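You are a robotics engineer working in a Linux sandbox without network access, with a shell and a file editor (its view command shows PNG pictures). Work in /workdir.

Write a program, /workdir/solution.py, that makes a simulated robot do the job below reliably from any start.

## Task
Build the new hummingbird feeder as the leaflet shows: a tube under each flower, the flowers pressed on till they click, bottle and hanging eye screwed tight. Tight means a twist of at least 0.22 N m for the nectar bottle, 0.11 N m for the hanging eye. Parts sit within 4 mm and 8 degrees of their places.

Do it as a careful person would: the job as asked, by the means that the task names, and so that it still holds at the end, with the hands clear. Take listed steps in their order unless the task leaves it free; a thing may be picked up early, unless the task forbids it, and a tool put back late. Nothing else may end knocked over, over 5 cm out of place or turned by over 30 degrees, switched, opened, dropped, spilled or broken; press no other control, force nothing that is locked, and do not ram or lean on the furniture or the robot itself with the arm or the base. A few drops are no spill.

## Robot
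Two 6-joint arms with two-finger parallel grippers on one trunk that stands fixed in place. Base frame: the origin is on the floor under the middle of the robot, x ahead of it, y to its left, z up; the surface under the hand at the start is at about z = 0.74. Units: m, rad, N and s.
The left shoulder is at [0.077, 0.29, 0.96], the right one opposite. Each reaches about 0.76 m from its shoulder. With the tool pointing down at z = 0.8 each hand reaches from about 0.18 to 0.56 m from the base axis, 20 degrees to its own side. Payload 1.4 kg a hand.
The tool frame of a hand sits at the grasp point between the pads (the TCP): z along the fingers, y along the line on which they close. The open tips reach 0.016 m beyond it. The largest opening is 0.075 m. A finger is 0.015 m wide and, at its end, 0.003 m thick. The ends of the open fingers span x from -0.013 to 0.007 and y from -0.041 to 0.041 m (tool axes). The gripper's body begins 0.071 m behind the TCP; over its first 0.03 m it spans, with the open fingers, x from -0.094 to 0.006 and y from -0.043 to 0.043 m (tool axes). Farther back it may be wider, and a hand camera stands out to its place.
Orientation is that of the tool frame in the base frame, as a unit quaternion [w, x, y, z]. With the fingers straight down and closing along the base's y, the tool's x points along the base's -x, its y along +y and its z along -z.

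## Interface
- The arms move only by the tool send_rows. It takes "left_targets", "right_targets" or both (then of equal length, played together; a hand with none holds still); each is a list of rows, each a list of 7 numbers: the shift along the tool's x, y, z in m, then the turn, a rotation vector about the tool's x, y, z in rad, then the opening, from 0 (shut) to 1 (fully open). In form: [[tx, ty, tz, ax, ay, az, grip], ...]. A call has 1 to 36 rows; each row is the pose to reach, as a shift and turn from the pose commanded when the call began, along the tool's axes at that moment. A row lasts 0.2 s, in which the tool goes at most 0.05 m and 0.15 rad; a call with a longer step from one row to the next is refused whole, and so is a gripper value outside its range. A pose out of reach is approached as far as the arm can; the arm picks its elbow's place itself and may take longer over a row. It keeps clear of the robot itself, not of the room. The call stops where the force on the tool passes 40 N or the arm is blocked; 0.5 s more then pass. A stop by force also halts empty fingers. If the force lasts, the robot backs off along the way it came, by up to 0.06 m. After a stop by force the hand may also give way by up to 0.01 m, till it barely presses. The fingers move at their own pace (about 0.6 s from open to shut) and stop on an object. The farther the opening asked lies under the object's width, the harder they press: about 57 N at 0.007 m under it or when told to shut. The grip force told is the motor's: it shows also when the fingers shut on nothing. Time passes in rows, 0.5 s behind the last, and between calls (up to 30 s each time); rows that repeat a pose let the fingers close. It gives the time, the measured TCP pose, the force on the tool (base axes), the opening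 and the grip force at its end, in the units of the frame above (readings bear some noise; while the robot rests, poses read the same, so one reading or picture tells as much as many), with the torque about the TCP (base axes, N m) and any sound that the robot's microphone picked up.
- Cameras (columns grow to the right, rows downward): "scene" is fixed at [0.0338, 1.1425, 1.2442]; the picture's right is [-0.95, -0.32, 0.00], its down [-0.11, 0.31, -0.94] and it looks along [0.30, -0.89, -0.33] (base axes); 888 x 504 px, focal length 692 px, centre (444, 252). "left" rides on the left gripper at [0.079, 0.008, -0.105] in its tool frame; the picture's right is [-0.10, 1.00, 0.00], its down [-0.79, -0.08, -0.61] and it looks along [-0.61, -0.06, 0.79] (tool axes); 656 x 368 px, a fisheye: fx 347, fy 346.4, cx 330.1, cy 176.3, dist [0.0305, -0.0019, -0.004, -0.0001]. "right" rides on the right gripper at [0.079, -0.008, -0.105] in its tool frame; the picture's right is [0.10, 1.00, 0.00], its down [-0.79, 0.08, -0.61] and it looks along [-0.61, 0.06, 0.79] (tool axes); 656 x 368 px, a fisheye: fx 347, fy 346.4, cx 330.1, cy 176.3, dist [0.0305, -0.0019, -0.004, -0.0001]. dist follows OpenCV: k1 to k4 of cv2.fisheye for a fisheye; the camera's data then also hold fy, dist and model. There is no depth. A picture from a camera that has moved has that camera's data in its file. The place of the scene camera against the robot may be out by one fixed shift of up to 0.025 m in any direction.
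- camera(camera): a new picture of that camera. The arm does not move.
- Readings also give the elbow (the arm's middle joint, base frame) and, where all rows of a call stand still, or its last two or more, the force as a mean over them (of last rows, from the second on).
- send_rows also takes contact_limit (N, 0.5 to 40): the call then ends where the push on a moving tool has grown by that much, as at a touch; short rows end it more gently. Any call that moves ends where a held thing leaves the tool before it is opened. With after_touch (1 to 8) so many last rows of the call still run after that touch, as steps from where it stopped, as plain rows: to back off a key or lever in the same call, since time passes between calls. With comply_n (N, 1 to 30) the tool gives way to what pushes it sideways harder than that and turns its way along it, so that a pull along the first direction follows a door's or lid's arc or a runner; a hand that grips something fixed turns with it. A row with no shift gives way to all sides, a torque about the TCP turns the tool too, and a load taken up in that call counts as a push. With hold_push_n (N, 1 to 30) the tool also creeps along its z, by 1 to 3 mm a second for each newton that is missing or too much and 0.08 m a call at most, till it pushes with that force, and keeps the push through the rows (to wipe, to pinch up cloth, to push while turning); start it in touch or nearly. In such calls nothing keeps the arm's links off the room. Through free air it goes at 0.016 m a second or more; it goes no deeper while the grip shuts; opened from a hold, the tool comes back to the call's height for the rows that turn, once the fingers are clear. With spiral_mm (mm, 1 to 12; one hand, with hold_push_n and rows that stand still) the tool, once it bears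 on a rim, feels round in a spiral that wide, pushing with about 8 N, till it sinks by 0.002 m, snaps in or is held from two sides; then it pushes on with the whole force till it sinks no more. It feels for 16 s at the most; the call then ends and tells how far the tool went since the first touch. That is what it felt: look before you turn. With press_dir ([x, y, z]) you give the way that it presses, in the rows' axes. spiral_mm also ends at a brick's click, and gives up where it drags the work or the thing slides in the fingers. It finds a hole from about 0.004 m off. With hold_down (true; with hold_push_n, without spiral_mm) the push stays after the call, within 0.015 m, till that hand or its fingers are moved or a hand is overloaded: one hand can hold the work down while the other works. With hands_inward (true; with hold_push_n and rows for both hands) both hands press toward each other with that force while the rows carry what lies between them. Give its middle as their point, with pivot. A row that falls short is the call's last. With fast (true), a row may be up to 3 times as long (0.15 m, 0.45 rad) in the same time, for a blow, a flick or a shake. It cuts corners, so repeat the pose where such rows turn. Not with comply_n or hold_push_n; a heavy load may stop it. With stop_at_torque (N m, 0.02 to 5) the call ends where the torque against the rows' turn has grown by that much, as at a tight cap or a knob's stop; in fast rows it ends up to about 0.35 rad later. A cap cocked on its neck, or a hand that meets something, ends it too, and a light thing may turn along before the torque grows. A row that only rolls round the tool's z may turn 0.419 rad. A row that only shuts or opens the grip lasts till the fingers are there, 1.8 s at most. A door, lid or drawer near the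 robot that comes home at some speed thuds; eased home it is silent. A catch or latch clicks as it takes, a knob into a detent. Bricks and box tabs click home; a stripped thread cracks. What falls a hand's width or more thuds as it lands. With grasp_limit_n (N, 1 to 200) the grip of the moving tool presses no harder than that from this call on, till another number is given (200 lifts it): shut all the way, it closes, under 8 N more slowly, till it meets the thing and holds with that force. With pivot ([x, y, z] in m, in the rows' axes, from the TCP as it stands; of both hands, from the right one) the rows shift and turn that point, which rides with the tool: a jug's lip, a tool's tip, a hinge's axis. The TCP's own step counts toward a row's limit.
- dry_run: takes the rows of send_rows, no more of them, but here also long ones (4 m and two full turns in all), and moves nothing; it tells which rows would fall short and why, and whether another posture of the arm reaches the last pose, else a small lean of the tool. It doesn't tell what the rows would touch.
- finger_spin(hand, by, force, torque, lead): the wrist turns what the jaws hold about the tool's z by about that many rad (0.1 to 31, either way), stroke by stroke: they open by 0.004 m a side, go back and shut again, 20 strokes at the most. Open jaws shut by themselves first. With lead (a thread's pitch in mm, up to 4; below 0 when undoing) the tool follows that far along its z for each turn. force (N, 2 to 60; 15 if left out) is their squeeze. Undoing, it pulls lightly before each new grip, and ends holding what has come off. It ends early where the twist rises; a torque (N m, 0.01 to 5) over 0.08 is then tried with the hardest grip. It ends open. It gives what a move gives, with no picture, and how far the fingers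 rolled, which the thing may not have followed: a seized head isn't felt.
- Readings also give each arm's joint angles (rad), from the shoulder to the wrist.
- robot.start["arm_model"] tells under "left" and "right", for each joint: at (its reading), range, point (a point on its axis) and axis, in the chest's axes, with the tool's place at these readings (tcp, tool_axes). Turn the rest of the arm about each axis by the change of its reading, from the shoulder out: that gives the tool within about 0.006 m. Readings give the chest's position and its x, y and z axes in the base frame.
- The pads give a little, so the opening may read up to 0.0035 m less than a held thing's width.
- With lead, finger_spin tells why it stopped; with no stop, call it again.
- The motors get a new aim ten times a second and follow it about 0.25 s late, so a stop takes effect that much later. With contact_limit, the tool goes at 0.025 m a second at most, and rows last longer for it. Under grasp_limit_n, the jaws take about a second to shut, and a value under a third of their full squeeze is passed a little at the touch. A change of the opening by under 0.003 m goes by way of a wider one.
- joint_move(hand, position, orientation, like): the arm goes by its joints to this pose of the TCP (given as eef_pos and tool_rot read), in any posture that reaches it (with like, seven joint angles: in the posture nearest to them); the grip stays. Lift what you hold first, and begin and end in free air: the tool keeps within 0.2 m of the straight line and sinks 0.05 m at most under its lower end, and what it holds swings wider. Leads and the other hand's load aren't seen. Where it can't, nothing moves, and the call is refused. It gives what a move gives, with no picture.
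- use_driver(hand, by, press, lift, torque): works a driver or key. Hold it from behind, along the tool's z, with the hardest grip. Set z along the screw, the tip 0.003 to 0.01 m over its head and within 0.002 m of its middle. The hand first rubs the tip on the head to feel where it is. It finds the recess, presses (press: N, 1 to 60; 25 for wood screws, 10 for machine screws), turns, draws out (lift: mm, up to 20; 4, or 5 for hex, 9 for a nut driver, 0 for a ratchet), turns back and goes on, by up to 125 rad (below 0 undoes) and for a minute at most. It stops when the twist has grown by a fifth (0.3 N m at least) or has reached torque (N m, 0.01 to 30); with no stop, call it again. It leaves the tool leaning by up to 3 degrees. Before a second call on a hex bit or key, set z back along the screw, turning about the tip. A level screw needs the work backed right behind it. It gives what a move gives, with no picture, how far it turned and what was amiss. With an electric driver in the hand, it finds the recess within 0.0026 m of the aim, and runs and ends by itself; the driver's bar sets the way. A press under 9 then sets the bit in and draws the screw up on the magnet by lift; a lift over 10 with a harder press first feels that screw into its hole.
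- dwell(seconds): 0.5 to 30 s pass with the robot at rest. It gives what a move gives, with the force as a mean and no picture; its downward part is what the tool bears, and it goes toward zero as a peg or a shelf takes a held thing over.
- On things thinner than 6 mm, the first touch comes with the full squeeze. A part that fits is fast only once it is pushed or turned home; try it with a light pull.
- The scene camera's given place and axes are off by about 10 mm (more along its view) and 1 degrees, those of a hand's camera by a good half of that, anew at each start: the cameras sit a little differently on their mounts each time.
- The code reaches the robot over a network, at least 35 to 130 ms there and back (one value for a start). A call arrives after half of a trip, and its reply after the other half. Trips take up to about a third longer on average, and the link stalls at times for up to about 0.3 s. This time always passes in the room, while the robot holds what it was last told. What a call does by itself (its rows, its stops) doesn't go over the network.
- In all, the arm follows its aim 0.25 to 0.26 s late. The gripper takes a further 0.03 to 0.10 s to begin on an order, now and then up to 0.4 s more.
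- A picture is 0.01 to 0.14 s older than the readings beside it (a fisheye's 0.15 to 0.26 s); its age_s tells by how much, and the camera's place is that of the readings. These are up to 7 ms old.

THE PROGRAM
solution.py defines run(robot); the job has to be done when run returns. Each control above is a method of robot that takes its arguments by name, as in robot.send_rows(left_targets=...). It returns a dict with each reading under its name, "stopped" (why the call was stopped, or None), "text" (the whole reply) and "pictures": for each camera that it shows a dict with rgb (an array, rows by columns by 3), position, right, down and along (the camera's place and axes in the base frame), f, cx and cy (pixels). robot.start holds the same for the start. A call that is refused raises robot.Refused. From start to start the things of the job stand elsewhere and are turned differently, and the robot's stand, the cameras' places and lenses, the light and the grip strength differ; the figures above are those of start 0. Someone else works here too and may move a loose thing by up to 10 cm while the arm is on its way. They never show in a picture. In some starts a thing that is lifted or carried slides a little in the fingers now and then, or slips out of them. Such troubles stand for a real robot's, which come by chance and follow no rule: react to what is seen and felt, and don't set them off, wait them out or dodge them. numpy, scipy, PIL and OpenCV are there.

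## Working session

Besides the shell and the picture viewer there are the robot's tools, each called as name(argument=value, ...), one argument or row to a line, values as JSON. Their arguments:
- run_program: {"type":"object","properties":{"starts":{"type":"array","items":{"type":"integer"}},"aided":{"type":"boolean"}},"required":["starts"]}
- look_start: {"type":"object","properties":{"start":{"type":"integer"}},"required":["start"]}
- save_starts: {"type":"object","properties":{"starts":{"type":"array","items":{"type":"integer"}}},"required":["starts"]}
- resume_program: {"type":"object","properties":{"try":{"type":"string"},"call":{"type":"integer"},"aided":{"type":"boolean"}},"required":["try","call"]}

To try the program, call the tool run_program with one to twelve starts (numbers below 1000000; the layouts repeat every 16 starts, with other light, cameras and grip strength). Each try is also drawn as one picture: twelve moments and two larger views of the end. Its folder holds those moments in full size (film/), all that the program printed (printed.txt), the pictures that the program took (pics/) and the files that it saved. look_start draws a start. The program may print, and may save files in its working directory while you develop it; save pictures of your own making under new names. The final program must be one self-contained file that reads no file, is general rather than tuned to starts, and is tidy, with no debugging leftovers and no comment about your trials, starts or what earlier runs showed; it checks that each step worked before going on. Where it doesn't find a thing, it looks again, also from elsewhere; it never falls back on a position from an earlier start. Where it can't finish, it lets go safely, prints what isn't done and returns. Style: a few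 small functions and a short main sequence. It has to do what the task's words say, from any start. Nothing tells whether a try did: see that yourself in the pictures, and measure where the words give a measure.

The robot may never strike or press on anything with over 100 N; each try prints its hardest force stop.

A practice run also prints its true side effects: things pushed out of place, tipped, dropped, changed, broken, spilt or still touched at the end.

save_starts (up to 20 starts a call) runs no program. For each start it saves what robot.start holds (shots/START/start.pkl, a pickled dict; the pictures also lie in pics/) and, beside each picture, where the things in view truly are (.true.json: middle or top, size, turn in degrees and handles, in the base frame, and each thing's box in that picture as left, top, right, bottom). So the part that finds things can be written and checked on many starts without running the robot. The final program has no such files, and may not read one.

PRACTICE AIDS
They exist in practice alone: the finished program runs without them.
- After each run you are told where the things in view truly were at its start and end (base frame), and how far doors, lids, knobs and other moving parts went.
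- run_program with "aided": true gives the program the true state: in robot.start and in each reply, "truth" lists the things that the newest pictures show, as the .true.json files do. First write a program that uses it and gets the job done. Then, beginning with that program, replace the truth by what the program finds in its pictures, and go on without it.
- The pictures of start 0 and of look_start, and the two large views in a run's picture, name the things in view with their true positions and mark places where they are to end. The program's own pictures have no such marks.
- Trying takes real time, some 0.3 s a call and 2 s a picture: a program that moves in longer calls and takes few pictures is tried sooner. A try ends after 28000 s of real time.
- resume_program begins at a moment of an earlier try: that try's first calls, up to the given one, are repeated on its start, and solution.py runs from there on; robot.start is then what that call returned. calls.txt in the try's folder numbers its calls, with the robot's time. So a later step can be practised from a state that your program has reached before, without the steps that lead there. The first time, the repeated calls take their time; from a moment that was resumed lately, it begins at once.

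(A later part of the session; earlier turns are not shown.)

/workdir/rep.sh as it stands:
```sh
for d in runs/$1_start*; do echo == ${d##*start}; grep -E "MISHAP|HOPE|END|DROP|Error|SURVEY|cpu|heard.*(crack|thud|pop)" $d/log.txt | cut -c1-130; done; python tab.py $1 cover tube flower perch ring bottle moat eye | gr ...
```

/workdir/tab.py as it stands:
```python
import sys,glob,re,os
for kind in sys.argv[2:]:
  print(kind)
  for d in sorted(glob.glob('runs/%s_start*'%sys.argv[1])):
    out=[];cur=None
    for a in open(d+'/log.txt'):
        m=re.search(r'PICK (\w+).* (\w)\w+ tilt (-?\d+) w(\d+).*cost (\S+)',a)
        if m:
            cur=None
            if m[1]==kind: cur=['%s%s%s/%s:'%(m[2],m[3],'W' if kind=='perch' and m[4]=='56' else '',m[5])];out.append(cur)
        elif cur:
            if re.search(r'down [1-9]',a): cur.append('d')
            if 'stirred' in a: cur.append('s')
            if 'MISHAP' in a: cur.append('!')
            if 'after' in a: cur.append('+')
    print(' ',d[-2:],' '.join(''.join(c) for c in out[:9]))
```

run_program(
  starts=[84,100,82,91,83,90,80,88,89,92],
)

```text
start 84: the program ran to its end; ended at 2075 s after 1263 calls; force stops 0; side effects: none; picture: runs/035_start84/film.png
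truly, at the start (base frame, m): feeder basin middle [0.493, -0.132, 0.773], turned -82.0 degrees; feeder cover middle [0.573, 0.111, 0.751], turned 106.0 degrees; feed tube middle [0.718, 0.262, 0.756], turned -76.0 degrees; feeder perch middle [0.426, -0.351, 0.765], turned -95.0 degrees; feed tube middle [0.714, 0.122, 0.756], turned 144.0 degrees; feeder perch middle [0.422, -0.396, 0.765], turned -95.0 degrees; feed tube middle [0.351, 0.166, 0.756], turned 141.0 degrees; feeder perch middle [0.418, -0.442, 0.765], turned -95.0 degrees; feed tube middle [0.653, -0.045, 0.756], turned -177.0 degrees; feeder perch middle [0.414, -0.488, 0.765], turned -95.0 degrees; feed tube middle [0.339, -0.134, 0.756], turned 2.0 degrees; feeder perch middle [0.409, -0.534, 0.765], turned -95.0 degrees; seal ring middle [0.702, 0.351, 0.743], turned -156.0 degrees; ant moat middle [0.768, 0.203, 0.753], turned -172.0 degrees; feeder flower middle [0.701, -0.281, 0.75], turned 141.0 degrees; feeder flower middle [0.755, -0.449, 0.75], turned 103.0 degrees
truly, at the end (base frame, m): feeder basin middle [0.404, -0.117, 0.773], turned 0.0 degrees; feeder cover middle [0.401, -0.127, 0.779], turned 144.0 degrees; feeder perch middle [0.464, -0.209, 0.767], turned -55.0 degrees; feeder perch middle [0.405, -0.021, 0.767], turned 89.0 degrees; feeder perch middle [0.305, -0.092, 0.767], turned -19.0 degrees; feeder perch middle [0.343, -0.209, 0.767], turned 53.0 degrees; feeder perch middle [0.503, -0.093, 0.767], turned 18.0 degrees; seal ring middle [0.404, -0.123, 0.793], turned 123.0 degrees; ant moat middle [0.405, -0.125, 0.909], turned 144.0 degrees; feeder flower middle [0.451, -0.109, 0.783], turned 136.0 degrees; feeder flower middle [0.403, -0.074, 0.783], turned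 107.0 degrees; feeder flower middle [0.433, -0.165, 0.783], turned 21.0 degrees; feeder flower middle [0.356, -0.109, 0.783], turned 122.0 degrees; feeder flower middle [0.374, -0.165, 0.783], turned -48.0 degrees; nectar bottle middle [0.404, -0.124, 0.864], turned 133.0 degrees; hanging eye middle [0.404, -0.124, 0.944], turned 179.0 degrees
The feeder is built.

start 100: the program ran to its end; ended at 2392 s after 1453 calls; force stops 1, the hardest at 40 N; side effects: none; picture: runs/035_start100/film.png
truly, at the start (base frame, m): feeder basin middle [0.493, -0.132, 0.773], turned -82.0 degrees; feeder cover middle [0.573, 0.111, 0.751], turned 106.0 degrees; feed tube middle [0.718, 0.262, 0.756], turned -76.0 degrees; feeder perch middle [0.426, -0.351, 0.765], turned -95.0 degrees; feed tube middle [0.714, 0.122, 0.756], turned 144.0 degrees; feeder perch middle [0.422, -0.396, 0.765], turned -95.0 degrees; feed tube middle [0.351, 0.166, 0.756], turned 141.0 degrees; feeder perch middle [0.418, -0.442, 0.765], turned -95.0 degrees; feed tube middle [0.653, -0.045, 0.756], turned -177.0 degrees; feeder perch middle [0.414, -0.488, 0.765], turned -95.0 degrees; feed tube middle [0.339, -0.134, 0.756], turned 2.0 degrees; feeder perch middle [0.409, -0.534, 0.765], turned -95.0 degrees; seal ring middle [0.702, 0.351, 0.743], turned -156.0 degrees; ant moat middle [0.768, 0.203, 0.753], turned -172.0 degrees; feeder flower middle [0.701, -0.281, 0.75], turned 141.0 degrees; feeder flower middle [0.755, -0.449, 0.75], turned 103.0 degrees
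truly, at the end (base frame, m): feeder basin middle [0.435, -0.104, 0.773], turned 67.0 degrees; feeder cover middle [0.443, -0.111, 0.779], turned -149.0 degrees; feeder perch middle [0.494, -0.196, 0.767], turned 121.0 degrees; feeder perch middle [0.543, -0.084, 0.767], turned 13.0 degrees; feeder perch middle [0.346, -0.066, 0.767], turned -23.0 degrees; feeder perch middle [0.452, -0.004, 0.767], turned 85.0 degrees; feeder perch middle [0.373, -0.185, 0.767], turned 48.0 degrees; seal ring middle [0.442, -0.106, 0.793], turned 117.0 degrees; ant moat middle [0.442, -0.108, 0.909], turned 162.0 degrees; feeder flower middle [0.49, -0.097, 0.783], turned -172.0 degrees; feeder flower middle [0.408, -0.145, 0.783], turned 144.0 degrees; feeder flower middle [0.466, -0.151, 0.783], turned 13.0 degrees; feeder flower middle [0.395, -0.088, 0.783], turned 114.0 degrees; feeder flower middle [0.446, -0.058, 0.783], turned -42.0 degrees; nectar bottle middle [0.442, -0.107, 0.864], turned 144.0 degrees; hanging eye middle [0.442, -0.107, 0.944], turned -176.0 degrees
The feeder is built.

start 82: the program ran to its end; ended at 1574 s after 973 calls; force stops 0; side effects: none; picture: runs/035_start82/film.png
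truly, at the start (base frame, m): feeder basin middle [0.508, -0.016, 0.773], turned -87.0 degrees; feeder cover middle [0.63, 0.326, 0.751], turned 88.0 degrees; feed tube middle [0.467, 0.138, 0.756], turned 117.0 degrees; feeder perch middle [0.343, -0.26, 0.765], turned -87.0 degrees; feed tube middle [0.524, 0.14, 0.756], turned -116.0 degrees; feeder perch middle [0.345, -0.306, 0.765], turned -87.0 degrees; feed tube middle [0.368, -0.07, 0.756], turned -170.0 degrees; feeder perch middle [0.348, -0.352, 0.765], turned -87.0 degrees; feed tube middle [0.3, -0.033, 0.756], turned -166.0 degrees; feeder perch middle [0.35, -0.398, 0.765], turned -87.0 degrees; feed tube middle [0.399, 0.243, 0.756], turned -82.0 degrees; feeder perch middle [0.352, -0.444, 0.765], turned -87.0 degrees; seal ring middle [0.307, 0.136, 0.743], turned 172.0 degrees; ant moat middle [0.465, 0.413, 0.753], turned -136.0 degrees; feeder flower middle [0.283, -0.348, 0.75], turned -21.0 degrees; feeder flower middle [0.465, -0.298, 0.75], turned 52.0 degrees
truly, at the end (base frame, m): feeder basin middle [0.392, -0.006, 0.773], turned -88.0 degrees; feeder cover middle [0.382, -0.004, 0.779], turned 57.0 degrees; feeder perch middle [0.413, 0.093, 0.767], turned -106.0 degrees; feeder perch middle [0.488, -0.002, 0.767], turned 2.0 degrees; feeder perch middle [0.298, 0.052, 0.767], turned 146.0 degrees; feeder perch middle [0.42, -0.104, 0.767], turned 110.0 degrees; feeder perch middle [0.302, -0.071, 0.767], turned 38.0 degrees; seal ring middle [0.384, -0.007, 0.793], turned -165.0 degrees; ant moat middle [0.384, -0.006, 0.909], turned -147.0 degrees; feeder flower middle [0.435, -0.004, 0.783], turned -52.0 degrees; feeder flower middle [0.346, -0.038, 0.783], turned 69.0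 degrees; feeder flower middle [0.402, -0.053, 0.783], turned 65.0 degrees; feeder flower middle [0.398, 0.042, 0.783], turned -4.0 degrees; feeder flower middle [0.343, 0.021, 0.783], turned 83.0 degrees; nectar bottle middle [0.384, -0.006, 0.864], turned 71.0 degrees; hanging eye middle [0.384, -0.006, 0.944], turned 17.0 degrees
The feeder is built.

start 91: the program ran to its end; ended at 1380 s after 877 calls; force stops 0; side effects: none; picture: runs/035_start91/film.png
truly, at the start (base frame, m): feeder basin middle [0.429, -0.116, 0.773], turned -101.0 degrees; feeder cover middle [0.413, 0.125, 0.751], turned -7.0 degrees; feed tube middle [0.19, -0.079, 0.756], turned -163.0 degrees; feeder perch middle [0.297, -0.345, 0.765], turned -88.0 degrees; feed tube middle [0.224, 0.131, 0.756], turned 93.0 degrees; feeder perch middle [0.299, -0.391, 0.765], turned -88.0 degrees; feed tube middle [0.229, -0.121, 0.756], turned -174.0 degrees; feeder perch middle [0.301, -0.437, 0.765], turned -88.0 degrees; feed tube middle [0.28, -0.058, 0.746], turned -137.0 degrees; feeder perch middle [0.303, -0.483, 0.765], turned -88.0 degrees; feed tube middle [0.225, -0.293, 0.756], turned 155.0 degrees; feeder perch middle [0.305, -0.529, 0.765], turned -87.0 degrees; seal ring middle [0.37, 0.327, 0.743], turned -159.0 degrees; ant moat middle [0.566, 0.344, 0.753], turned -132.0 degrees; feeder flower middle [0.253, -0.062, 0.75], turned 164.0 degrees; feeder flower middle [0.292, -0.275, 0.75], turned 150.0 degrees
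truly, at the end (base frame, m): feeder basin middle [0.429, -0.117, 0.773], turned -102.0 degrees; feeder cover middle [0.423, -0.112, 0.779], turned -30.0 degrees; feeder perch middle [0.433, -0.219, 0.767], turned 96.0 degrees; feeder perch middle [0.327, -0.158, 0.767], turned 24.0 degrees; feeder perch middle [0.352, -0.038, 0.767], turned -49.0 degrees; feeder perch middle [0.473, -0.025, 0.767], turned 60.0 degrees; feeder perch middle [0.524, -0.137, 0.767], turned -12.0 degrees; seal ring middle [0.421, -0.115, 0.793], turned 124.0 degrees; ant moat middle [0.422, -0.114, 0.909], turned 177.0 degrees; feeder flower middle [0.446, -0.072, 0.783], turned -150.0 degrees; feeder flower middle [0.375, -0.136, 0.783], turned 135.0 degrees; feeder flower middle [0.426, -0.165, 0.783], turned -21.0 degrees; feeder flower middle [0.47, -0.126, 0.783], turned 121.0 degrees; feeder flower middle [0.387, -0.078, 0.783], turned -176.0 degrees; nectar bottle middle [0.422, -0.115, 0.864], turned -45.0 degrees; hanging eye middle [0.422, -0.115, 0.944], turned -2.0 degrees
The feeder is built.

start 83: the program ran to its end; ended at 1471 s after 858 calls; force stops 0; side effects: none; picture: runs/035_start83/film.png
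truly, at the start (base frame, m): feeder basin middle [0.54, 0.076, 0.773], turned -85.0 degrees; feeder cover middle [0.629, 0.302, 0.751], turned -87.0 degrees; feed tube middle [0.357, 0.236, 0.756], turned 154.0 degrees; feeder perch middle [0.425, -0.116, 0.765], turned -91.0 degrees; feed tube middle [0.386, 0.106, 0.756], turned 18.0 degrees; feeder perch middle [0.424, -0.162, 0.765], turned -91.0 degrees; feed tube middle [0.488, 0.455, 0.756], turned -90.0 degrees; feeder perch middle [0.423, -0.208, 0.765], turned -91.0 degrees; feed tube middle [0.575, 0.477, 0.756], turned -113.0 degrees; feeder perch middle [0.423, -0.254, 0.765], turned -91.0 degrees; feed tube middle [0.502, 0.255, 0.756], turned 64.0 degrees; feeder perch middle [0.422, -0.3, 0.765], turned -91.0 degrees; seal ring middle [0.351, 0.366, 0.743], turned 115.0 degrees; ant moat middle [0.525, 0.541, 0.753], turned 36.0 degrees; feeder flower middle [0.539, -0.293, 0.75], turned 62.0 degrees; feeder flower middle [0.693, 0.088, 0.75], turned 0.0 degrees
truly, at the end (base frame, m): feeder basin middle [0.535, 0.097, 0.773], turned 149.0 degrees; feeder cover middle [0.537, 0.099, 0.779], turned 150.0 degrees; feeder perch middle [0.611, 0.042, 0.767], turned -30.0 degrees; feeder perch middle [0.609, 0.025, 0.767], turned -49.0 degrees; feeder perch middle [0.486, 0.014, 0.767], turned 59.0 degrees; feeder perch middle [0.437, 0.126, 0.767], turned -13.0 degrees; feeder perch middle [0.635, 0.145, 0.767], turned 23.0 degrees; seal ring middle [0.351, 0.366, 0.743], turned 115.0 degrees; ant moat middle [0.525, 0.541, 0.753], turned 36.0 degrees; feeder flower middle [0.585, 0.123, 0.783], turned -59.0 degrees; feeder flower middle [0.514, 0.06, 0.783], turned 110.0 degrees; feeder flower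 middle [0.572, 0.065, 0.783], turned -161.0 degrees; feeder flower middle [0.534, 0.152, 0.783], turned 86.0 degrees; feeder flower middle [0.49, 0.113, 0.783], turned 26.0 degrees; nectar bottle middle [0.532, 0.379, 0.807], turned -155.0 degrees; hanging eye middle [0.713, -0.247, 0.761], turned 97.0 degrees
Cannot go on: no perch is to be seen.
Not done: 1 x perch, 1 x ring, 1 x bottle, 1 x moat, 1 x eye.

start 90: the program ran to its end; ended at 1582 s after 977 calls; force stops 0; side effects: none; picture: runs/035_start90/film.png
truly, at the start (base frame, m): feeder basin middle [0.483, -0.15, 0.773], turned -91.0 degrees; feeder cover middle [0.595, 0.084, 0.751], turned -84.0 degrees; feed tube middle [0.435, 0.0, 0.756], turned 150.0 degrees; feeder perch middle [0.36, -0.313, 0.765], turned -87.0 degrees; feed tube middle [0.45, 0.146, 0.756], turned 67.0 degrees; feeder perch middle [0.363, -0.359, 0.765], turned -87.0 degrees; feed tube middle [0.325, -0.088, 0.756], turned 60.0 degrees; feeder perch middle [0.365, -0.405, 0.765], turned -87.0 degrees; feed tube middle [0.655, -0.123, 0.756], turned 14.0 degrees; feeder perch middle [0.367, -0.451, 0.765], turned -87.0 degrees; feed tube middle [0.638, 0.28, 0.756], turned 87.0 degrees; feeder perch middle [0.369, -0.497, 0.765], turned -87.0 degrees; seal ring middle [0.693, 0.355, 0.743], turned 40.0 degrees; ant moat middle [0.766, 0.159, 0.753], turned -43.0 degrees; feeder flower middle [0.297, -0.322, 0.75], turned -16.0 degrees; feeder flower middle [0.627, -0.209, 0.75], turned 167.0 degrees
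truly, at the end (base frame, m): feeder basin middle [0.483, -0.148, 0.773], turned -92.0 degrees; feeder cover middle [0.479, -0.148, 0.779], turned -91.0 degrees; feeder perch middle [0.579, -0.151, 0.767], turned -2.0 degrees; feeder perch middle [0.504, -0.247, 0.767], turned -74.0 degrees; feeder perch middle [0.393, -0.083, 0.767], turned -38.0 degrees; feeder perch middle [0.389, -0.206, 0.767], turned 34.0 degrees; feeder perch middle [0.512, -0.051, 0.767], turned 70.0 degrees; seal ring middle [0.476, -0.147, 0.793], turned 4.0 degrees; ant moat middle [0.475, -0.148, 0.909], turned -138.0 degrees; feeder flower middle [0.489, -0.195, 0.783], turned -11.0 degrees; feeder flower middle [0.435, -0.117, 0.783], turned -153.0 degrees; feeder flower middle [0.492, -0.1, 0.783], turned 167.0 degrees; feeder flower middle [0.434, -0.176, 0.783], turned -166.0 degrees; feeder flower middle [0.525, -0.149, 0.783], turned -152.0 degrees; nectar bottle middle [0.476, -0.148, 0.864], turned 42.0 degrees; perch block middle [0.366, -0.405, 0.749], turned -87.0 degrees
The feeder is built.

start 80: the program ran to its end; ended at 1480 s after 941 calls; force stops 0; side effects: none; picture: runs/035_start80/film.png
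truly, at the start (base frame, m): feeder basin middle [0.439, -0.072, 0.773], turned 168.0 degrees; feeder cover middle [0.691, 0.164, 0.751], turned 6.0 degrees; feed tube middle [0.37, 0.402, 0.756], turned 128.0 degrees; feeder perch middle [0.36, -0.263, 0.765], turned -90.0 degrees; feed tube middle [0.281, 0.132, 0.756], turned 107.0 degrees; feeder perch middle [0.36, -0.309, 0.765], turned -90.0 degrees; feed tube middle [0.269, 0.03, 0.756], turned 160.0 degrees; feeder perch middle [0.36, -0.355, 0.765], turned -90.0 degrees; feed tube middle [0.335, 0.379, 0.756], turned -86.0 degrees; feeder perch middle [0.36, -0.401, 0.765], turned -90.0 degrees; feed tube middle [0.314, 0.22, 0.756], turned 134.0 degrees; feeder perch middle [0.36, -0.447, 0.765], turned -90.0 degrees; seal ring middle [0.461, 0.369, 0.743], turned 110.0 degrees; ant moat middle [0.664, 0.349, 0.753], turned -36.0 degrees; feeder flower middle [0.423, -0.361, 0.75], turned -154.0 degrees; feeder flower middle [0.425, -0.425, 0.75], turned -89.0 degrees
truly, at the end (base frame, m): feeder basin middle [0.438, -0.069, 0.773], turned 169.0 degrees; feeder cover middle [0.442, -0.059, 0.779], turned -48.0 degrees; feeder perch middle [0.53, -0.113, 0.767], turned 151.0 degrees; feeder perch middle [0.516, 0.008, 0.767], turned 42.0 degrees; feeder perch middle [0.396, 0.033, 0.767], turned 115.0 degrees; feeder perch middle [0.419, -0.164, 0.767], turned 79.0 degrees; feeder perch middle [0.336, -0.073, 0.767], turned 6.0 degrees; seal ring middle [0.439, -0.061, 0.793], turned 63.0 degrees; ant moat middle [0.44, -0.062, 0.909], turned -99.0 degrees; feeder flower middle [0.389, -0.067, 0.783], turned -82.0 degrees; feeder flower middle [0.429, -0.11, 0.783], turned -99.0 degrees; feeder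 flower middle [0.482, -0.086, 0.783], turned -99.0 degrees; feeder flower middle [0.418, -0.016, 0.783], turned 54.0 degrees; feeder flower middle [0.476, -0.028, 0.783], turned 165.0 degrees; nectar bottle middle [0.44, -0.062, 0.864], turned 91.0 degrees; hanging eye middle [0.44, -0.062, 0.944], turned -12.0 degrees
The feeder is built.

start 88: the program ran to its end; ended at 1689 s after 1046 calls; force stops 0; side effects: none; picture: runs/035_start88/film.png
truly, at the start (base frame, m): feeder basin middle [0.355, 0.036, 0.773], turned -81.0 degrees; feeder cover middle [0.421, 0.268, 0.751], turned 2.0 degrees; feed tube middle [0.198, 0.375, 0.756], turned 166.0 degrees; feeder perch middle [0.269, -0.136, 0.765], turned -81.0 degrees; feed tube middle [0.217, 0.248, 0.756], turned -156.0 degrees; feeder perch middle [0.276, -0.181, 0.765], turned -81.0 degrees; feed tube middle [0.489, 0.468, 0.756], turned 94.0 degrees; feeder perch middle [0.283, -0.227, 0.765], turned -81.0 degrees; feed tube middle [0.556, 0.353, 0.756], turned 153.0 degrees; feeder perch middle [0.29, -0.272, 0.765], turned -81.0 degrees; feed tube middle [0.367, 0.399, 0.756], turned 171.0 degrees; feeder perch middle [0.297, -0.318, 0.765], turned -81.0 degrees; seal ring middle [0.34, 0.448, 0.743], turned 84.0 degrees; ant moat middle [0.418, 0.484, 0.753], turned 98.0 degrees; feeder flower middle [0.206, -0.184, 0.75], turned 132.0 degrees; feeder flower middle [0.192, -0.024, 0.75], turned 32.0 degrees
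truly, at the end (base frame, m): feeder basin middle [0.356, 0.036, 0.773], turned -82.0 degrees; feeder cover middle [0.349, 0.039, 0.779], turned -9.0 degrees; feeder perch middle [0.256, 0.083, 0.767], turned -28.0 degrees; feeder perch middle [0.395, -0.058, 0.767], turned -64.0 degrees; feeder perch middle [0.365, 0.138, 0.767], turned -99.0 degrees; feeder perch middle [0.451, 0.05, 0.767], turned 8.0 degrees; feeder perch middle [0.274, -0.039, 0.767], turned 44.0 degrees; seal ring middle [0.349, 0.034, 0.793], turned 29.0 degrees; ant moat middle [0.349, 0.034, 0.909], turned 25.0 degrees; feeder flower middle [0.397, 0.043, 0.783], turned -96.0 degrees; feeder flower middle [0.356, 0.084, 0.783], turned 14.0 degrees; feeder flower middle [0.304, 0.058, 0.783], turned -111.0 degrees; feeder flower middle [0.313, 0.0, 0.783], turned 48.0 degrees; feeder flower middle [0.371, -0.01, 0.783], turned -81.0 degrees; nectar bottle middle [0.349, 0.035, 0.864], turned 151.0 degrees; hanging eye middle [0.349, 0.035, 0.944], turned 22.0 degrees
The feeder is built.

start 89: the program ran to its end; ended at 1604 s after 1034 calls; force stops 0; side effects: none; picture: runs/035_start89/film.png
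truly, at the start (base frame, m): feeder basin middle [0.438, 0.027, 0.773], turned -15.0 degrees; feeder cover middle [0.597, 0.404, 0.751], turned 164.0 degrees; feed tube middle [0.469, 0.332, 0.756], turned 75.0 degrees; feeder perch middle [0.308, -0.159, 0.765], turned -103.0 degrees; feed tube middle [0.433, 0.191, 0.756], turned -54.0 degrees; feeder perch middle [0.298, -0.203, 0.765], turned -103.0 degrees; feed tube middle [0.256, 0.461, 0.756], turned -27.0 degrees; feeder perch middle [0.287, -0.248, 0.765], turned -103.0 degrees; feed tube middle [0.279, -0.019, 0.756], turned -74.0 degrees; feeder perch middle [0.276, -0.293, 0.765], turned -103.0 degrees; feed tube middle [0.256, 0.254, 0.756], turned -131.0 degrees; feeder perch middle [0.266, -0.338, 0.765], turned -103.0 degrees; seal ring middle [0.581, 0.201, 0.743], turned -173.0 degrees; ant moat middle [0.409, 0.446, 0.753], turned 100.0 degrees; feeder flower middle [0.262, -0.098, 0.75], turned 168.0 degrees; feeder flower middle [0.262, 0.026, 0.75], turned 125.0 degrees
truly, at the end (base frame, m): feeder basin middle [0.439, 0.022, 0.773], turned -18.0 degrees; feeder cover middle [0.434, 0.013, 0.779], turned 125.0 degrees; feeder perch middle [0.353, -0.046, 0.767], turned -144.0 degrees; feeder perch middle [0.353, 0.077, 0.767], turned -36.0 degrees; feeder perch middle [0.468, -0.084, 0.767], turned -72.0 degrees; feeder perch middle [0.47, 0.113, 0.767], turned -108.0 degrees; feeder perch middle [0.541, 0.014, 0.767], turned 180.0 degrees; seal ring middle [0.437, 0.016, 0.793], turned 171.0 degrees; ant moat middle [0.437, 0.016, 0.909], turned 53.0 degrees; feeder flower middle [0.397, 0.045, 0.783], turned 180.0 degrees; feeder flower middle [0.453, 0.063, 0.783], turned 180.0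 degrees; feeder flower middle [0.396, -0.014, 0.783], turned -36.0 degrees; feeder flower middle [0.487, 0.015, 0.783], turned 180.0 degrees; feeder flower middle [0.452, -0.032, 0.783], turned -50.0 degrees; nectar bottle middle [0.437, 0.015, 0.864], turned -18.0 degrees; hanging eye middle [0.437, 0.015, 0.944], turned 180.0 degrees
The feeder is built.

start 92: the program ran to its end; ended at 1474 s after 951 calls; force stops 0; side effects: none; picture: runs/035_start92/film.png
truly, at the start (base frame, m): feeder basin middle [0.438, -0.08, 0.773], turned -90.0 degrees; feeder cover middle [0.511, 0.145, 0.751], turned -86.0 degrees; feed tube middle [0.251, 0.041, 0.756], turned 149.0 degrees; feeder perch middle [0.31, -0.263, 0.765], turned -90.0 degrees; feed tube middle [0.395, 0.206, 0.756], turned -84.0 degrees; feeder perch middle [0.31, -0.309, 0.765], turned -90.0 degrees; feed tube middle [0.394, 0.25, 0.756], turned -26.0 degrees; feeder perch middle [0.31, -0.355, 0.765], turned -90.0 degrees; feed tube middle [0.3, -0.08, 0.756], turned -151.0 degrees; feeder perch middle [0.31, -0.401, 0.765], turned -90.0 degrees; feed tube middle [0.435, 0.263, 0.756], turned -66.0 degrees; feeder perch middle [0.31, -0.447, 0.765], turned -90.0 degrees; seal ring middle [0.58, 0.272, 0.743], turned -93.0 degrees; ant moat middle [0.372, 0.354, 0.753], turned -7.0 degrees; feeder flower middle [0.233, -0.424, 0.75], turned 144.0 degrees; feeder flower middle [0.243, -0.128, 0.75], turned -107.0 degrees
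truly, at the end (base frame, m): feeder basin middle [0.439, -0.08, 0.773], turned -90.0 degrees; feeder cover middle [0.434, -0.08, 0.779], turned -90.0 degrees; feeder perch middle [0.535, -0.081, 0.767], turned 180.0 degrees; feeder perch middle [0.463, -0.179, 0.767], turned 107.0 degrees; feeder perch middle [0.347, -0.018, 0.767], turned -37.0 degrees; feeder perch middle [0.464, 0.019, 0.767], turned 71.0 degrees; feeder perch middle [0.347, -0.141, 0.767], turned 36.0 degrees; seal ring middle [0.431, -0.08, 0.793], turned -112.0 degrees; ant moat middle [0.431, -0.079, 0.909], turned -53.0 degrees; feeder flower middle [0.48, -0.08, 0.783], turned -90.0 degrees; feeder flower middle [0.446, -0.032, 0.783], turned -97.0 degrees; feeder flower middle [0.39, -0.051, 0.783], turned 149.0 degrees; feeder flower middle [0.39, -0.109, 0.783], turned -151.0 degrees; feeder flower middle [0.446, -0.128, 0.783], turned -151.0 degrees; nectar bottle middle [0.431, -0.08, 0.864], turned 57.0 degrees; hanging eye middle [0.431, -0.08, 0.944], turned -95.0 degrees
The feeder is built.
```

```bash
cd /workdir; sh rep.sh 035
```

```text
== 100
30 t54 SURVEY {} basin(486 -133 773 l0 h7 c2)
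188 t316 MISHAP stopped in row 11 (left hand): the force on the tool passed its limit at 40 N (the readings are from after the sto
488 t814 MISHAP the tube did not go in
609 t1022 MISHAP the tube did not go in
1453 t2392 cpu 100
== 80
30 t54 SURVEY {'tube': 4} basin(441 -64 773 l0 h42 c2)
941 t1480 cpu 51
== 82
31 t57 SURVEY {} basin(501 -17 773 l0 h3 c2) bottle(608 -95 766 l89 h83 c2)
396 t601 MISHAP the flower does not show where it was
762 t1220 MISHAP the moat does not show where it was
973 t1574 cpu 59
== 83
31 t59 SURVEY {} basin(533 75 773 l0 h5 c2)
310 t491 MISHAP the basin does not show where it was
325 t524 MISHAP the basin does not show where it was
560 t919 MISHAP the perch does not show where it was
858 t1471 cpu 64
== 84
30 t55 SURVEY {} basin(487 -133 773 l0 h8 c2)
247 t391 MISHAP the tube did not go in
277 t446 MISHAP the basin does not show where it was
298 t486 MISHAP the tube does not show where it was
372 t614 MISHAP stopped in row 21 (right hand): the held thing left the tool; the commanded pose is now the measured one
1263 t2075 cpu 99
== 88
31 t58 SURVEY {'eye': 0} basin(349 36 773 l0 h9 c2)
304 t443 MISHAP the tube did not go in
1046 t1689 cpu 66
== 89
31 t55 SURVEY {'eye': 0} basin(436 20 773 l0 h3 c2) tube(255 256 756 l0 h-2 c1)
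289 t413 MISHAP the flower does not show where it was
1034 t1604 cpu 57
== 90
30 t53 SURVEY {} basin(476 -150 773 l0 h-1 c2) tube(327 -77 756 l180 h105 c1)
977 t1582 cpu 175
== 91
30 t54 SURVEY {} basin(421 -115 773 l0 h60 c2) bottle(345 -216 766 l89 h-177 c2) tube(280 -57 745 l81 h-99 c2) eye(209 -575 763 l0
877 t1380 cpu 63
== 92
31 t55 SURVEY {} basin(430 -80 773 l0 h-0 c2)
951 t1474 cpu 47
cover
  00 l35/0.7:d+
  80 l42/2.4:d+
  82 l28/0.4:d+
  83 l28/0.4:d+
  84 l35/0.7:d+
  88 l7/0.1:d+
  89 l21/0.3:d+
  90 l35/1.8:d+
  91 r21/0.2:d+
  92 l21/0.4:d+
tube
  00 r7/-0.1:dd+ r21/0.1:d+ l42/2.2:d!+ l-28/6.7: l28/0.5:d+ r42/2.1:dddd+ l49/3.7:dddddddddd!dddddddddd!d+
  80 r14/-0.0:d+ l14/0.0:d+ l21/0.3:d+ r28/0.5:d+ r14/0.0:d+
  82 r14/-0.0:d+ l14/0.0:d+ r21/0.1:d+ l21/0.2:d+ l35/1.9:d+
  83 l14/-0.0:d+ l21/0.1:d+ l21/0.1:d+ l28/0.6:d+ l35/0.7:d+
  84 r7/-0.1:d+ r21/0.1:d+ l42/2.1:dddddddddd!!! r49/3.9: r7/-0.1:d+ l49/3.6:d+ l14/4.7: l52/2.4:d+
  88 l7/-0.1:ddddddd+ l7/-0.1:d+ l14/0.0:d+ l-14/0.7:d+ l-14/0.5:dddddddddd!ddddd+
  89 l7/-0.1:d+ l7/-0.1:d+ l7/-0.1:ddd+ l21/0.3:d+ l21/0.4:d+
  90 r7/-0.1:d+ r35/0.5:dd+ l35/0.7:dddd+ r42/2.2:d+ r14/-0.0:d+
  91 r42/3.1:d+ r-7/0.1:d+ r-7/0.2:d+ r0/0.8:d+ r-21/1.0:d+
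  92 r7/-0.1:d+ r7/-0.1:d+ l21/0.2:d+ l28/0.7:dd+ l28/0.8:d+
flower
  00 r7/0.1:d+ r14/0.1:d+ r7/0.1:d+ r42/2.2:d+ r53/13.6: r7/0.1:dddd+
  80 r7/0.1:dddd+ r0/0.1:d+ r7/0.2:d+ r21/0.3:d+ r35/1.0:dd+
  82 r7/0.1:d+ r7/0.0:d+ r21/0.3:d+ r14/1.9:dddd+ r14/0.1:! r7/1.6:d+
  83 r28/0.8:d+ r35/1.4:dd+ r35/2.5:!!d+ r35/1.0:dd+ l49/6.1: l7/0.1:d+
  84 r7/0.0:dd+ r7/0.1:dddd+ r14/0.1:dd+ r42/2.3:ddd+ r53/13.6: r7/0.0:d+
  88 r7/0.0:d+ r7/0.1:d+ r0/0.4:d+ l-14/7.6:d+ r-14/4.0:d+
  89 r7/0.0:dddd+ l7/0.1:d+ l7/0.1:! r14/0.1:d+ l7/0.2:d+ r21/0.3:d+
  90 r7/0.1:dd+ r14/0.4:d+ r28/0.5:d+ r28/0.6:dd+ r7/0.6:d+
  91 r-7/0.7: r7/0.0:d+ r7/0.0:d+ r7/0.1:d+ r14/0.1:d+ r14/0.1:d+
  92 r7/0.0:d+ r7/0.0:d+ r7/0.1:d+ r7/0.3:d+ r14/0.8:d+
perch
  00 r7W/0.2:d+ r14W/0.3:ddd+ r7W/0.3:d+ r21W/0.4:d+ r7W/0.4:d+
  80 r7W/0.2:d+ r7W/0.3:d+ r14W/0.4:ddd+ r21W/0.6:ddd+ r28W/0.6:d+
  82 r7W/0.1:d+ r7W/0.4:d+ r7W/0.4:d+ r28W/0.6:d+ r21W/0.6:d+
  83 r21W/0.3:dd+ r35W/1.0:! l21W/0.2:dd+ r35W/1.0:d+ l28W/0.3:d+
  84 r14W/0.2:d+ r7W/0.2:d+ r7W/0.3:d+ r7W/0.4:d+ r7W/0.4:d+
  88 l7W/0.1:d+ l21W/0.1:d+ r7W/0.2:d+ l28W/0.5:dd+ r21W/0.5:dd+
  89 r7W/0.1:d+ r7W/0.3:d+ l28W/0.3:d+ r28W/2.4:d+ r28W/2.3:ddd+
  90 r7W/0.1:d+ r7W/0.3:d+ r21W/0.3:d+ r7W/0.4:d+ r28W/0.5:d+
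  91 r14W/0.1:dd+ r14W/0.2:d+ r7W/0.3:d+ r7W/0.1:d+ r0W/0.4:d+
  92 r7W/0.1:dd+ r21W/0.3:ddddddd+ r7W/0.4:d+ r21W/0.4:dd+ r7W/0.5:d+
ring
  00 l35/1.3:dddddd+
  80 l21/0.6:dddd+
  82 r14/0.4:d+
  84 l35/1.3:dddddd+
  88 l7/0.4:d+
  89 l21/0.5:dddddd+
  90 l42/2.4:d+
  91 l28/0.7:d+
  92 l28/0.6:d+
bottle
  00 r14/0.0:+++++++
  80 r14/0.0:+++++++
  82 r28/5.4: l56/1.5:++++++++
  83 l52/1.8:
  84 r14/0.1:+++++++
  88 r7/0.0:+++++++
  89 r21/0.1:++++++++
  90 r14/0.0:+++++++
  91 r28/2.9: r7/0.0:+++++++
  92 r14/0.0:+++++++
moat
  00 l54/3.3: l35/0.6:d+
  80 l35/0.5:d+
  82 l21/0.1:! l14/0.1:d+
  84 l54/3.2: l35/0.5:d+
  88 l14/0.0:d+
  89 l21/0.2:d+
  90 l56/6.1: r21/0.1:d+
  91 l35/0.6:d+
  92 l35/0.6:d+
eye
  00 r14/-0.0:+++++++++++++
  80 r21/0.1:++++++++++++++
  82 r21/0.1:+++++++++++++
  84 r14/-0.0:+++++++
  88 r21/-0.0:+++++++++
  89 r28/0.1:++++++++++++++
  90 r21/0.1:+++++++++++++
  91 r14/0.0:+++++++++++
  92 r35/1.1:+++++++++++++
```

```bash
cd /workdir && awk '$1>=505' runs/035_start83/log.txt | grep -v "reply" | cut -c1-170 | head -90; cat mv.py
```

```text
532 t875   aimed [-0.8 -0.4 15.3] -0.5 4.7 q0.72
533 t877   down 8.5 [-1.3 0.1 14.7]
534 t877   touched [0.5 -0.5 14.7] [-0.3 -0.6]
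550 t903   aimed [0.2 -0.7 16.6] -2.1 3.4 q0.74
551 t905   down 8.5 [0.0 0.9 4.3]
552 t907   down 0 [0.1 0.0 -1.6]
556 t911   after [0.3 -0.2 -0.0] 0.9 q0.75 True
556 t911 PICK perch(422 -298 764 l0 h89 c2) right tilt 35 w56 o75 cost 1.0 
560 t919 MISHAP the perch does not show where it was
570 t942 PICK perch(429 -57 765 l0 h97 c1) left tilt 21 w56 o75 cost 0.2 
584 t967   width 54.7
586 t969   held w 54.7 [14.6 -0.1 43.3] q0.82
586 t969 FIT [446.8 177.8] left tilt 22 r404 q3 1.82 q5 0.3 q6 0.7
594 t980   aimed [0.4 0.8 17.8] 3.0 3.9 q0.90
595 t982   down 8.5 [0.6 0.8 13.7]
596 t982   touched [1.0 0.3 14.4] [-0.3 1.0]
603 t993   aimed [-0.7 0.1 17.6] 2.3 6.6 q0.92
604 t996   down 8.5 [0.6 -0.4 6.2]
605 t998   down 0 [0.8 -0.2 -2.0]
609 t1002   after [0.2 0.0 -0.4] 2.4 q0.86 True
609 t1002 PICK perch(440 -153 765 l0 h97 c2) right tilt 35 w56 o75 cost 1.0 
622 t1022   width 55.1
624 t1025   held w 55.1 [19.6 -0.1 41.1] q0.68
624 t1025 FIT [497.1 -13.0] right tilt 33 r520 q3 1.01 q5 -0.5 q6 -1.0
634 t1041   aimed [0.7 0.1 16.5] 4.5 11.1 q0.78
635 t1044   down 8.5 [-0.4 -0.0 3.8]
636 t1045   down 0 [-1.0 0.6 -1.2]
640 t1049   after [-0.0 0.1 -0.3] 0.3 q0.73 True
640 t1049 PICK bottle(351 108 767 l90 h116 c2) left tilt 52 w56 o75 cost 1.8 TO TABLE
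652 t1072   width 54.6
654 t1075   held w 54.6 [-44.2 -0.1 65.8] q0.53
654 t1075 SET [535.0 385.0] lean 0 left tilt -39 r481 q3 1.03 q5 -0.7 q6 1.4
663 t1091   lies bottle(533 380 807 l0 h90 c2)
663 t1091 PICK basin(503 90 773 l0 h123 c2) left tilt 21 w18 o37 cost 7.4 TO TABLE
672 t1105   width 17.5
674 t1108   held w 17.5 [19.7 0.1 64.1] q0.52
674 t1108 SET [555.0 100.0] lean 0 left tilt 21 r531 q3 0.83 q5 -0.2 q6 -0.7
689 t1136   lies basin(539 104 773 l0 h-121 c2)
689 t1136 PICK perch(433 -103 765 l0 h97 c2) left tilt 28 w56 o75 cost 0.3 
701 t1156   width 54.4
703 t1159   held w 54.4 [14.9 0.0 43.9] q0.94
703 t1159 FIT [437.4 127.1] left tilt 23 r412 q3 1.86 q5 -0.1 q6 -0.2
719 t1188   aimed [1.2 -1.1 18.8] -1.1 6.0 q0.83
720 t1190   down 8.5 [1.0 -0.2 7.4]
721 t1192   down 0 [1.1 0.2 -2.2]
725 t1197   after [0.1 -0.2 -0.2] 0.3 q0.87 True
858 t1471 cpu 64
# mv.py cols scale [box] -- 45:87 45:r346 ...   (run prefix via RUN env, default 018)
from view import *
a=sys.argv;k=a.index('--');box=list(map(int,a[3:k])) or (0,0,656,330);ims=[];lab=[];C={}
for x in a[k+1:]:
    s,x=x.split(':');raw=x[0]=='r';x=x.lstrip('r')
    d=sorted(glob.glob('runs/%s_start%s'%(os.environ.get('RUN','018'),s)))[0]
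    if d not in C: C[d]=records(d)
    R=C[d]
    sel=[r for r in R if int(x.split('-')[0])<=r['call']<=int(x.split('-')[1])] if '-' in x else [min(R,key=lambda r:abs(r['call']-int(x)))]
    ims+=[draw(r,float(a[2]),box,raw) for r in sel];lab+=['%s:%d%s'%(s,r['call'],r['side'][0]) for r in sel]
mont(ims,int(a[1]),'v/m.png',1,lab)
```

View /workdir/runs/035_start90/film.png

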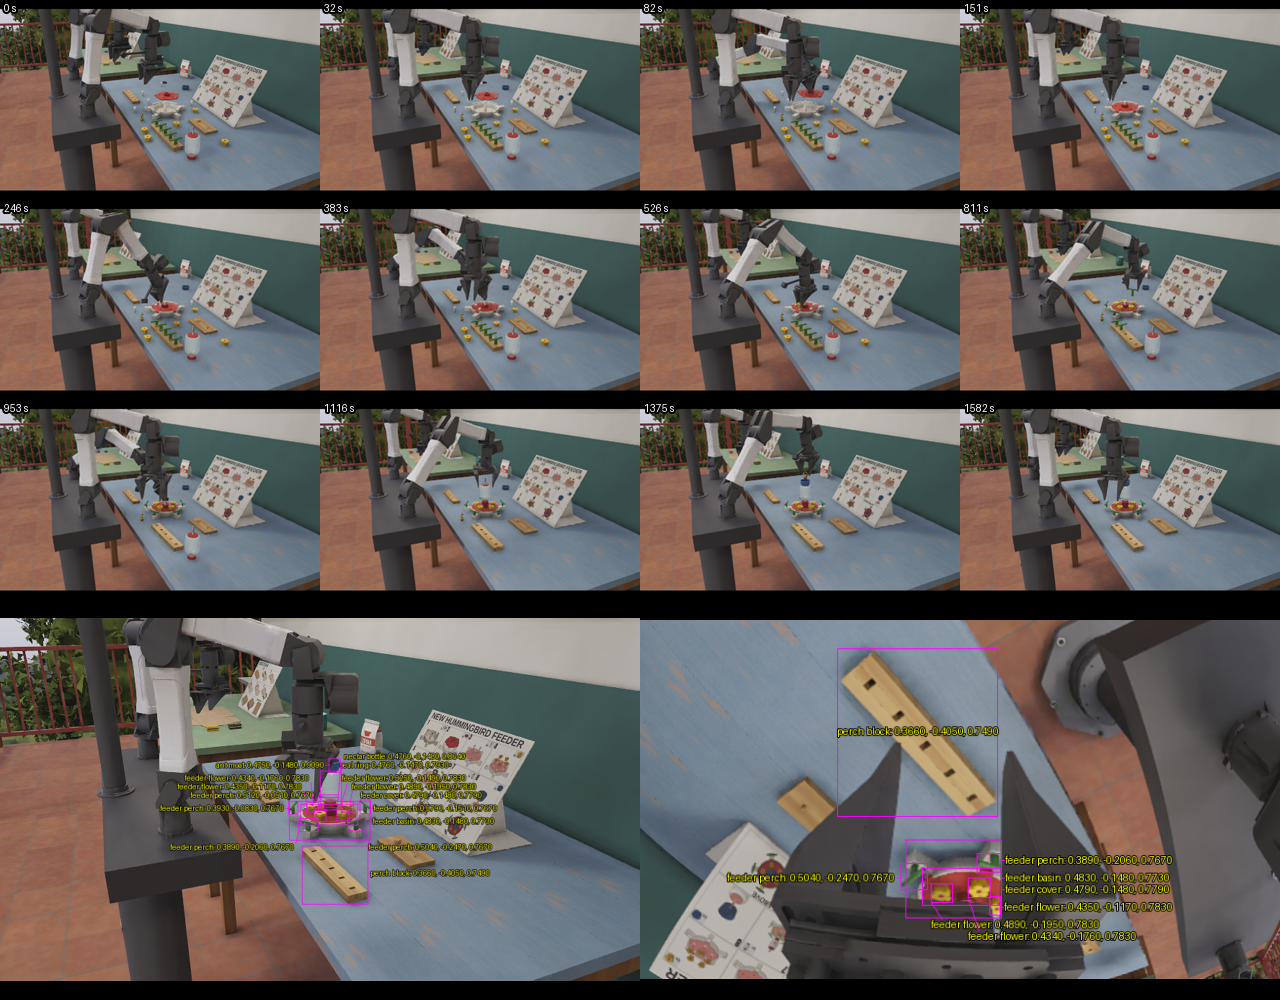

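View /workdir/runs/035_start83/film.png

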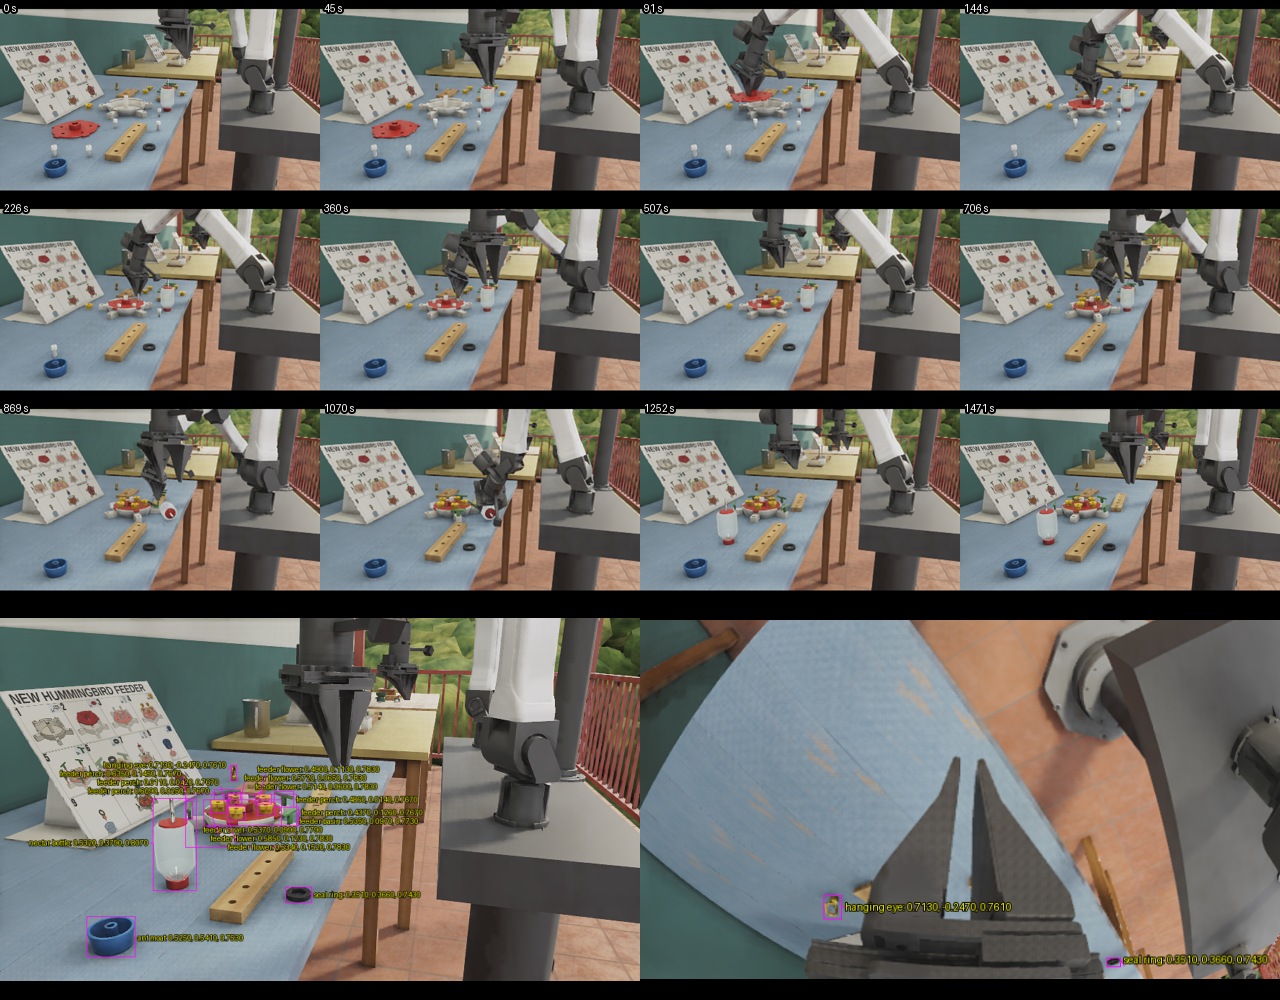

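```bash
cd /workdir && grep -E "PICK|FIT|SET|MISHAP|reloc|heard|lies" runs/035_start83/log.txt | awk '$1>=280 && $1<575'| cut -c1-170
```

```text
290 t460   reply send_rows  {'heard': 'snap'}
294 t465 PICK flower(541 -216 749 l1 h27 c2) right tilt 35 w30 o49 cost 2.5 
306 t482 FIT [552.6 28.6] right tilt 32 r588 q3 0.59 q5 0.1 q6 0.1
310 t491 MISHAP the basin does not show where it was
321 t516 FIT [552.1 28.9] right tilt 32 r588 q3 0.59 q5 0.1 q6 0.1
325 t524 MISHAP the basin does not show where it was
336 t549 FIT [552.4 29.6] right tilt 32 r589 q3 0.55 q5 -0.1 q6 -0.2
355 t580   reply send_rows  {'heard': 'snap'}
360 t587 PICK basin(537 77 773 l0 h5 c2) left tilt 21 w18 o37 cost 9.2 TO TABLE
374 t620 SET [520.0 90.0] lean 0 left tilt 22 r505 q3 0.89 q5 -0.4 q6 -1.4
389 t652   lies basin(504 92 773 l0 h124 c2)
389 t652 PICK flower(407 -363 749 l0 h74 c2) right tilt 35 w30 o49 cost 1.0 
408 t684 FIT [455.7 79.7] right tilt 32 r545 q3 1.04 q5 0.3 q6 0.5
427 t710   reply send_rows  {'heard': 'snap'}
431 t715 PICK flower(694 90 749 l1 h54 c2) left tilt 49 w30 o49 cost 6.1 TO TABLE
449 t747 SET [375.0 120.0] lean 0 left tilt 48 r352 q3 2.62 q5 -0.1 q6 -0.1
459 t765   lies flower(381 118 749 l0 h68 c2)
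459 t765 PICK flower(381 118 749 l0 h68 c2) left tilt 7 w30 o49 cost 0.1 
471 t783 FIT [475.6 133.4] left tilt 5 r448 q3 1.15 q5 0.0 q6 0.3
482 t798   reply send_rows  {'heard': 'snap'}
486 t803 PICK perch(426 -160 765 l0 h89 c2) right tilt 21 w56 o75 cost 0.3 
502 t829 FIT [403.7 62.3] right tilt 20 r496 q3 1.15 q5 0.2 q6 0.5
556 t911 PICK perch(422 -298 764 l0 h89 c2) right tilt 35 w56 o75 cost 1.0 
560 t919 MISHAP the perch does not show where it was
570 t942 PICK perch(429 -57 765 l0 h97 c1) left tilt 21 w56 o75 cost 0.2 
```

```bash
cd /workdir && awk '$1>=486 && $1<532' runs/035_start83/log.txt | cut -c1-150; RUN=035 python mv.py 4 0.6 -- 83:486-570
```

```text
486 t803   after [-0.7 0.2 -0.4] 3.6 q0.90 True
486 t803 PICK perch(426 -160 765 l0 h89 c2) right tilt 21 w56 o75 cost 0.3 
500 t826   width 54.6
502 t829   held w 54.6 [12.8 0.1 45.6] q0.70
502 t829 FIT [403.7 62.3] right tilt 20 r496 q3 1.15 q5 0.2 q6 0.5
```

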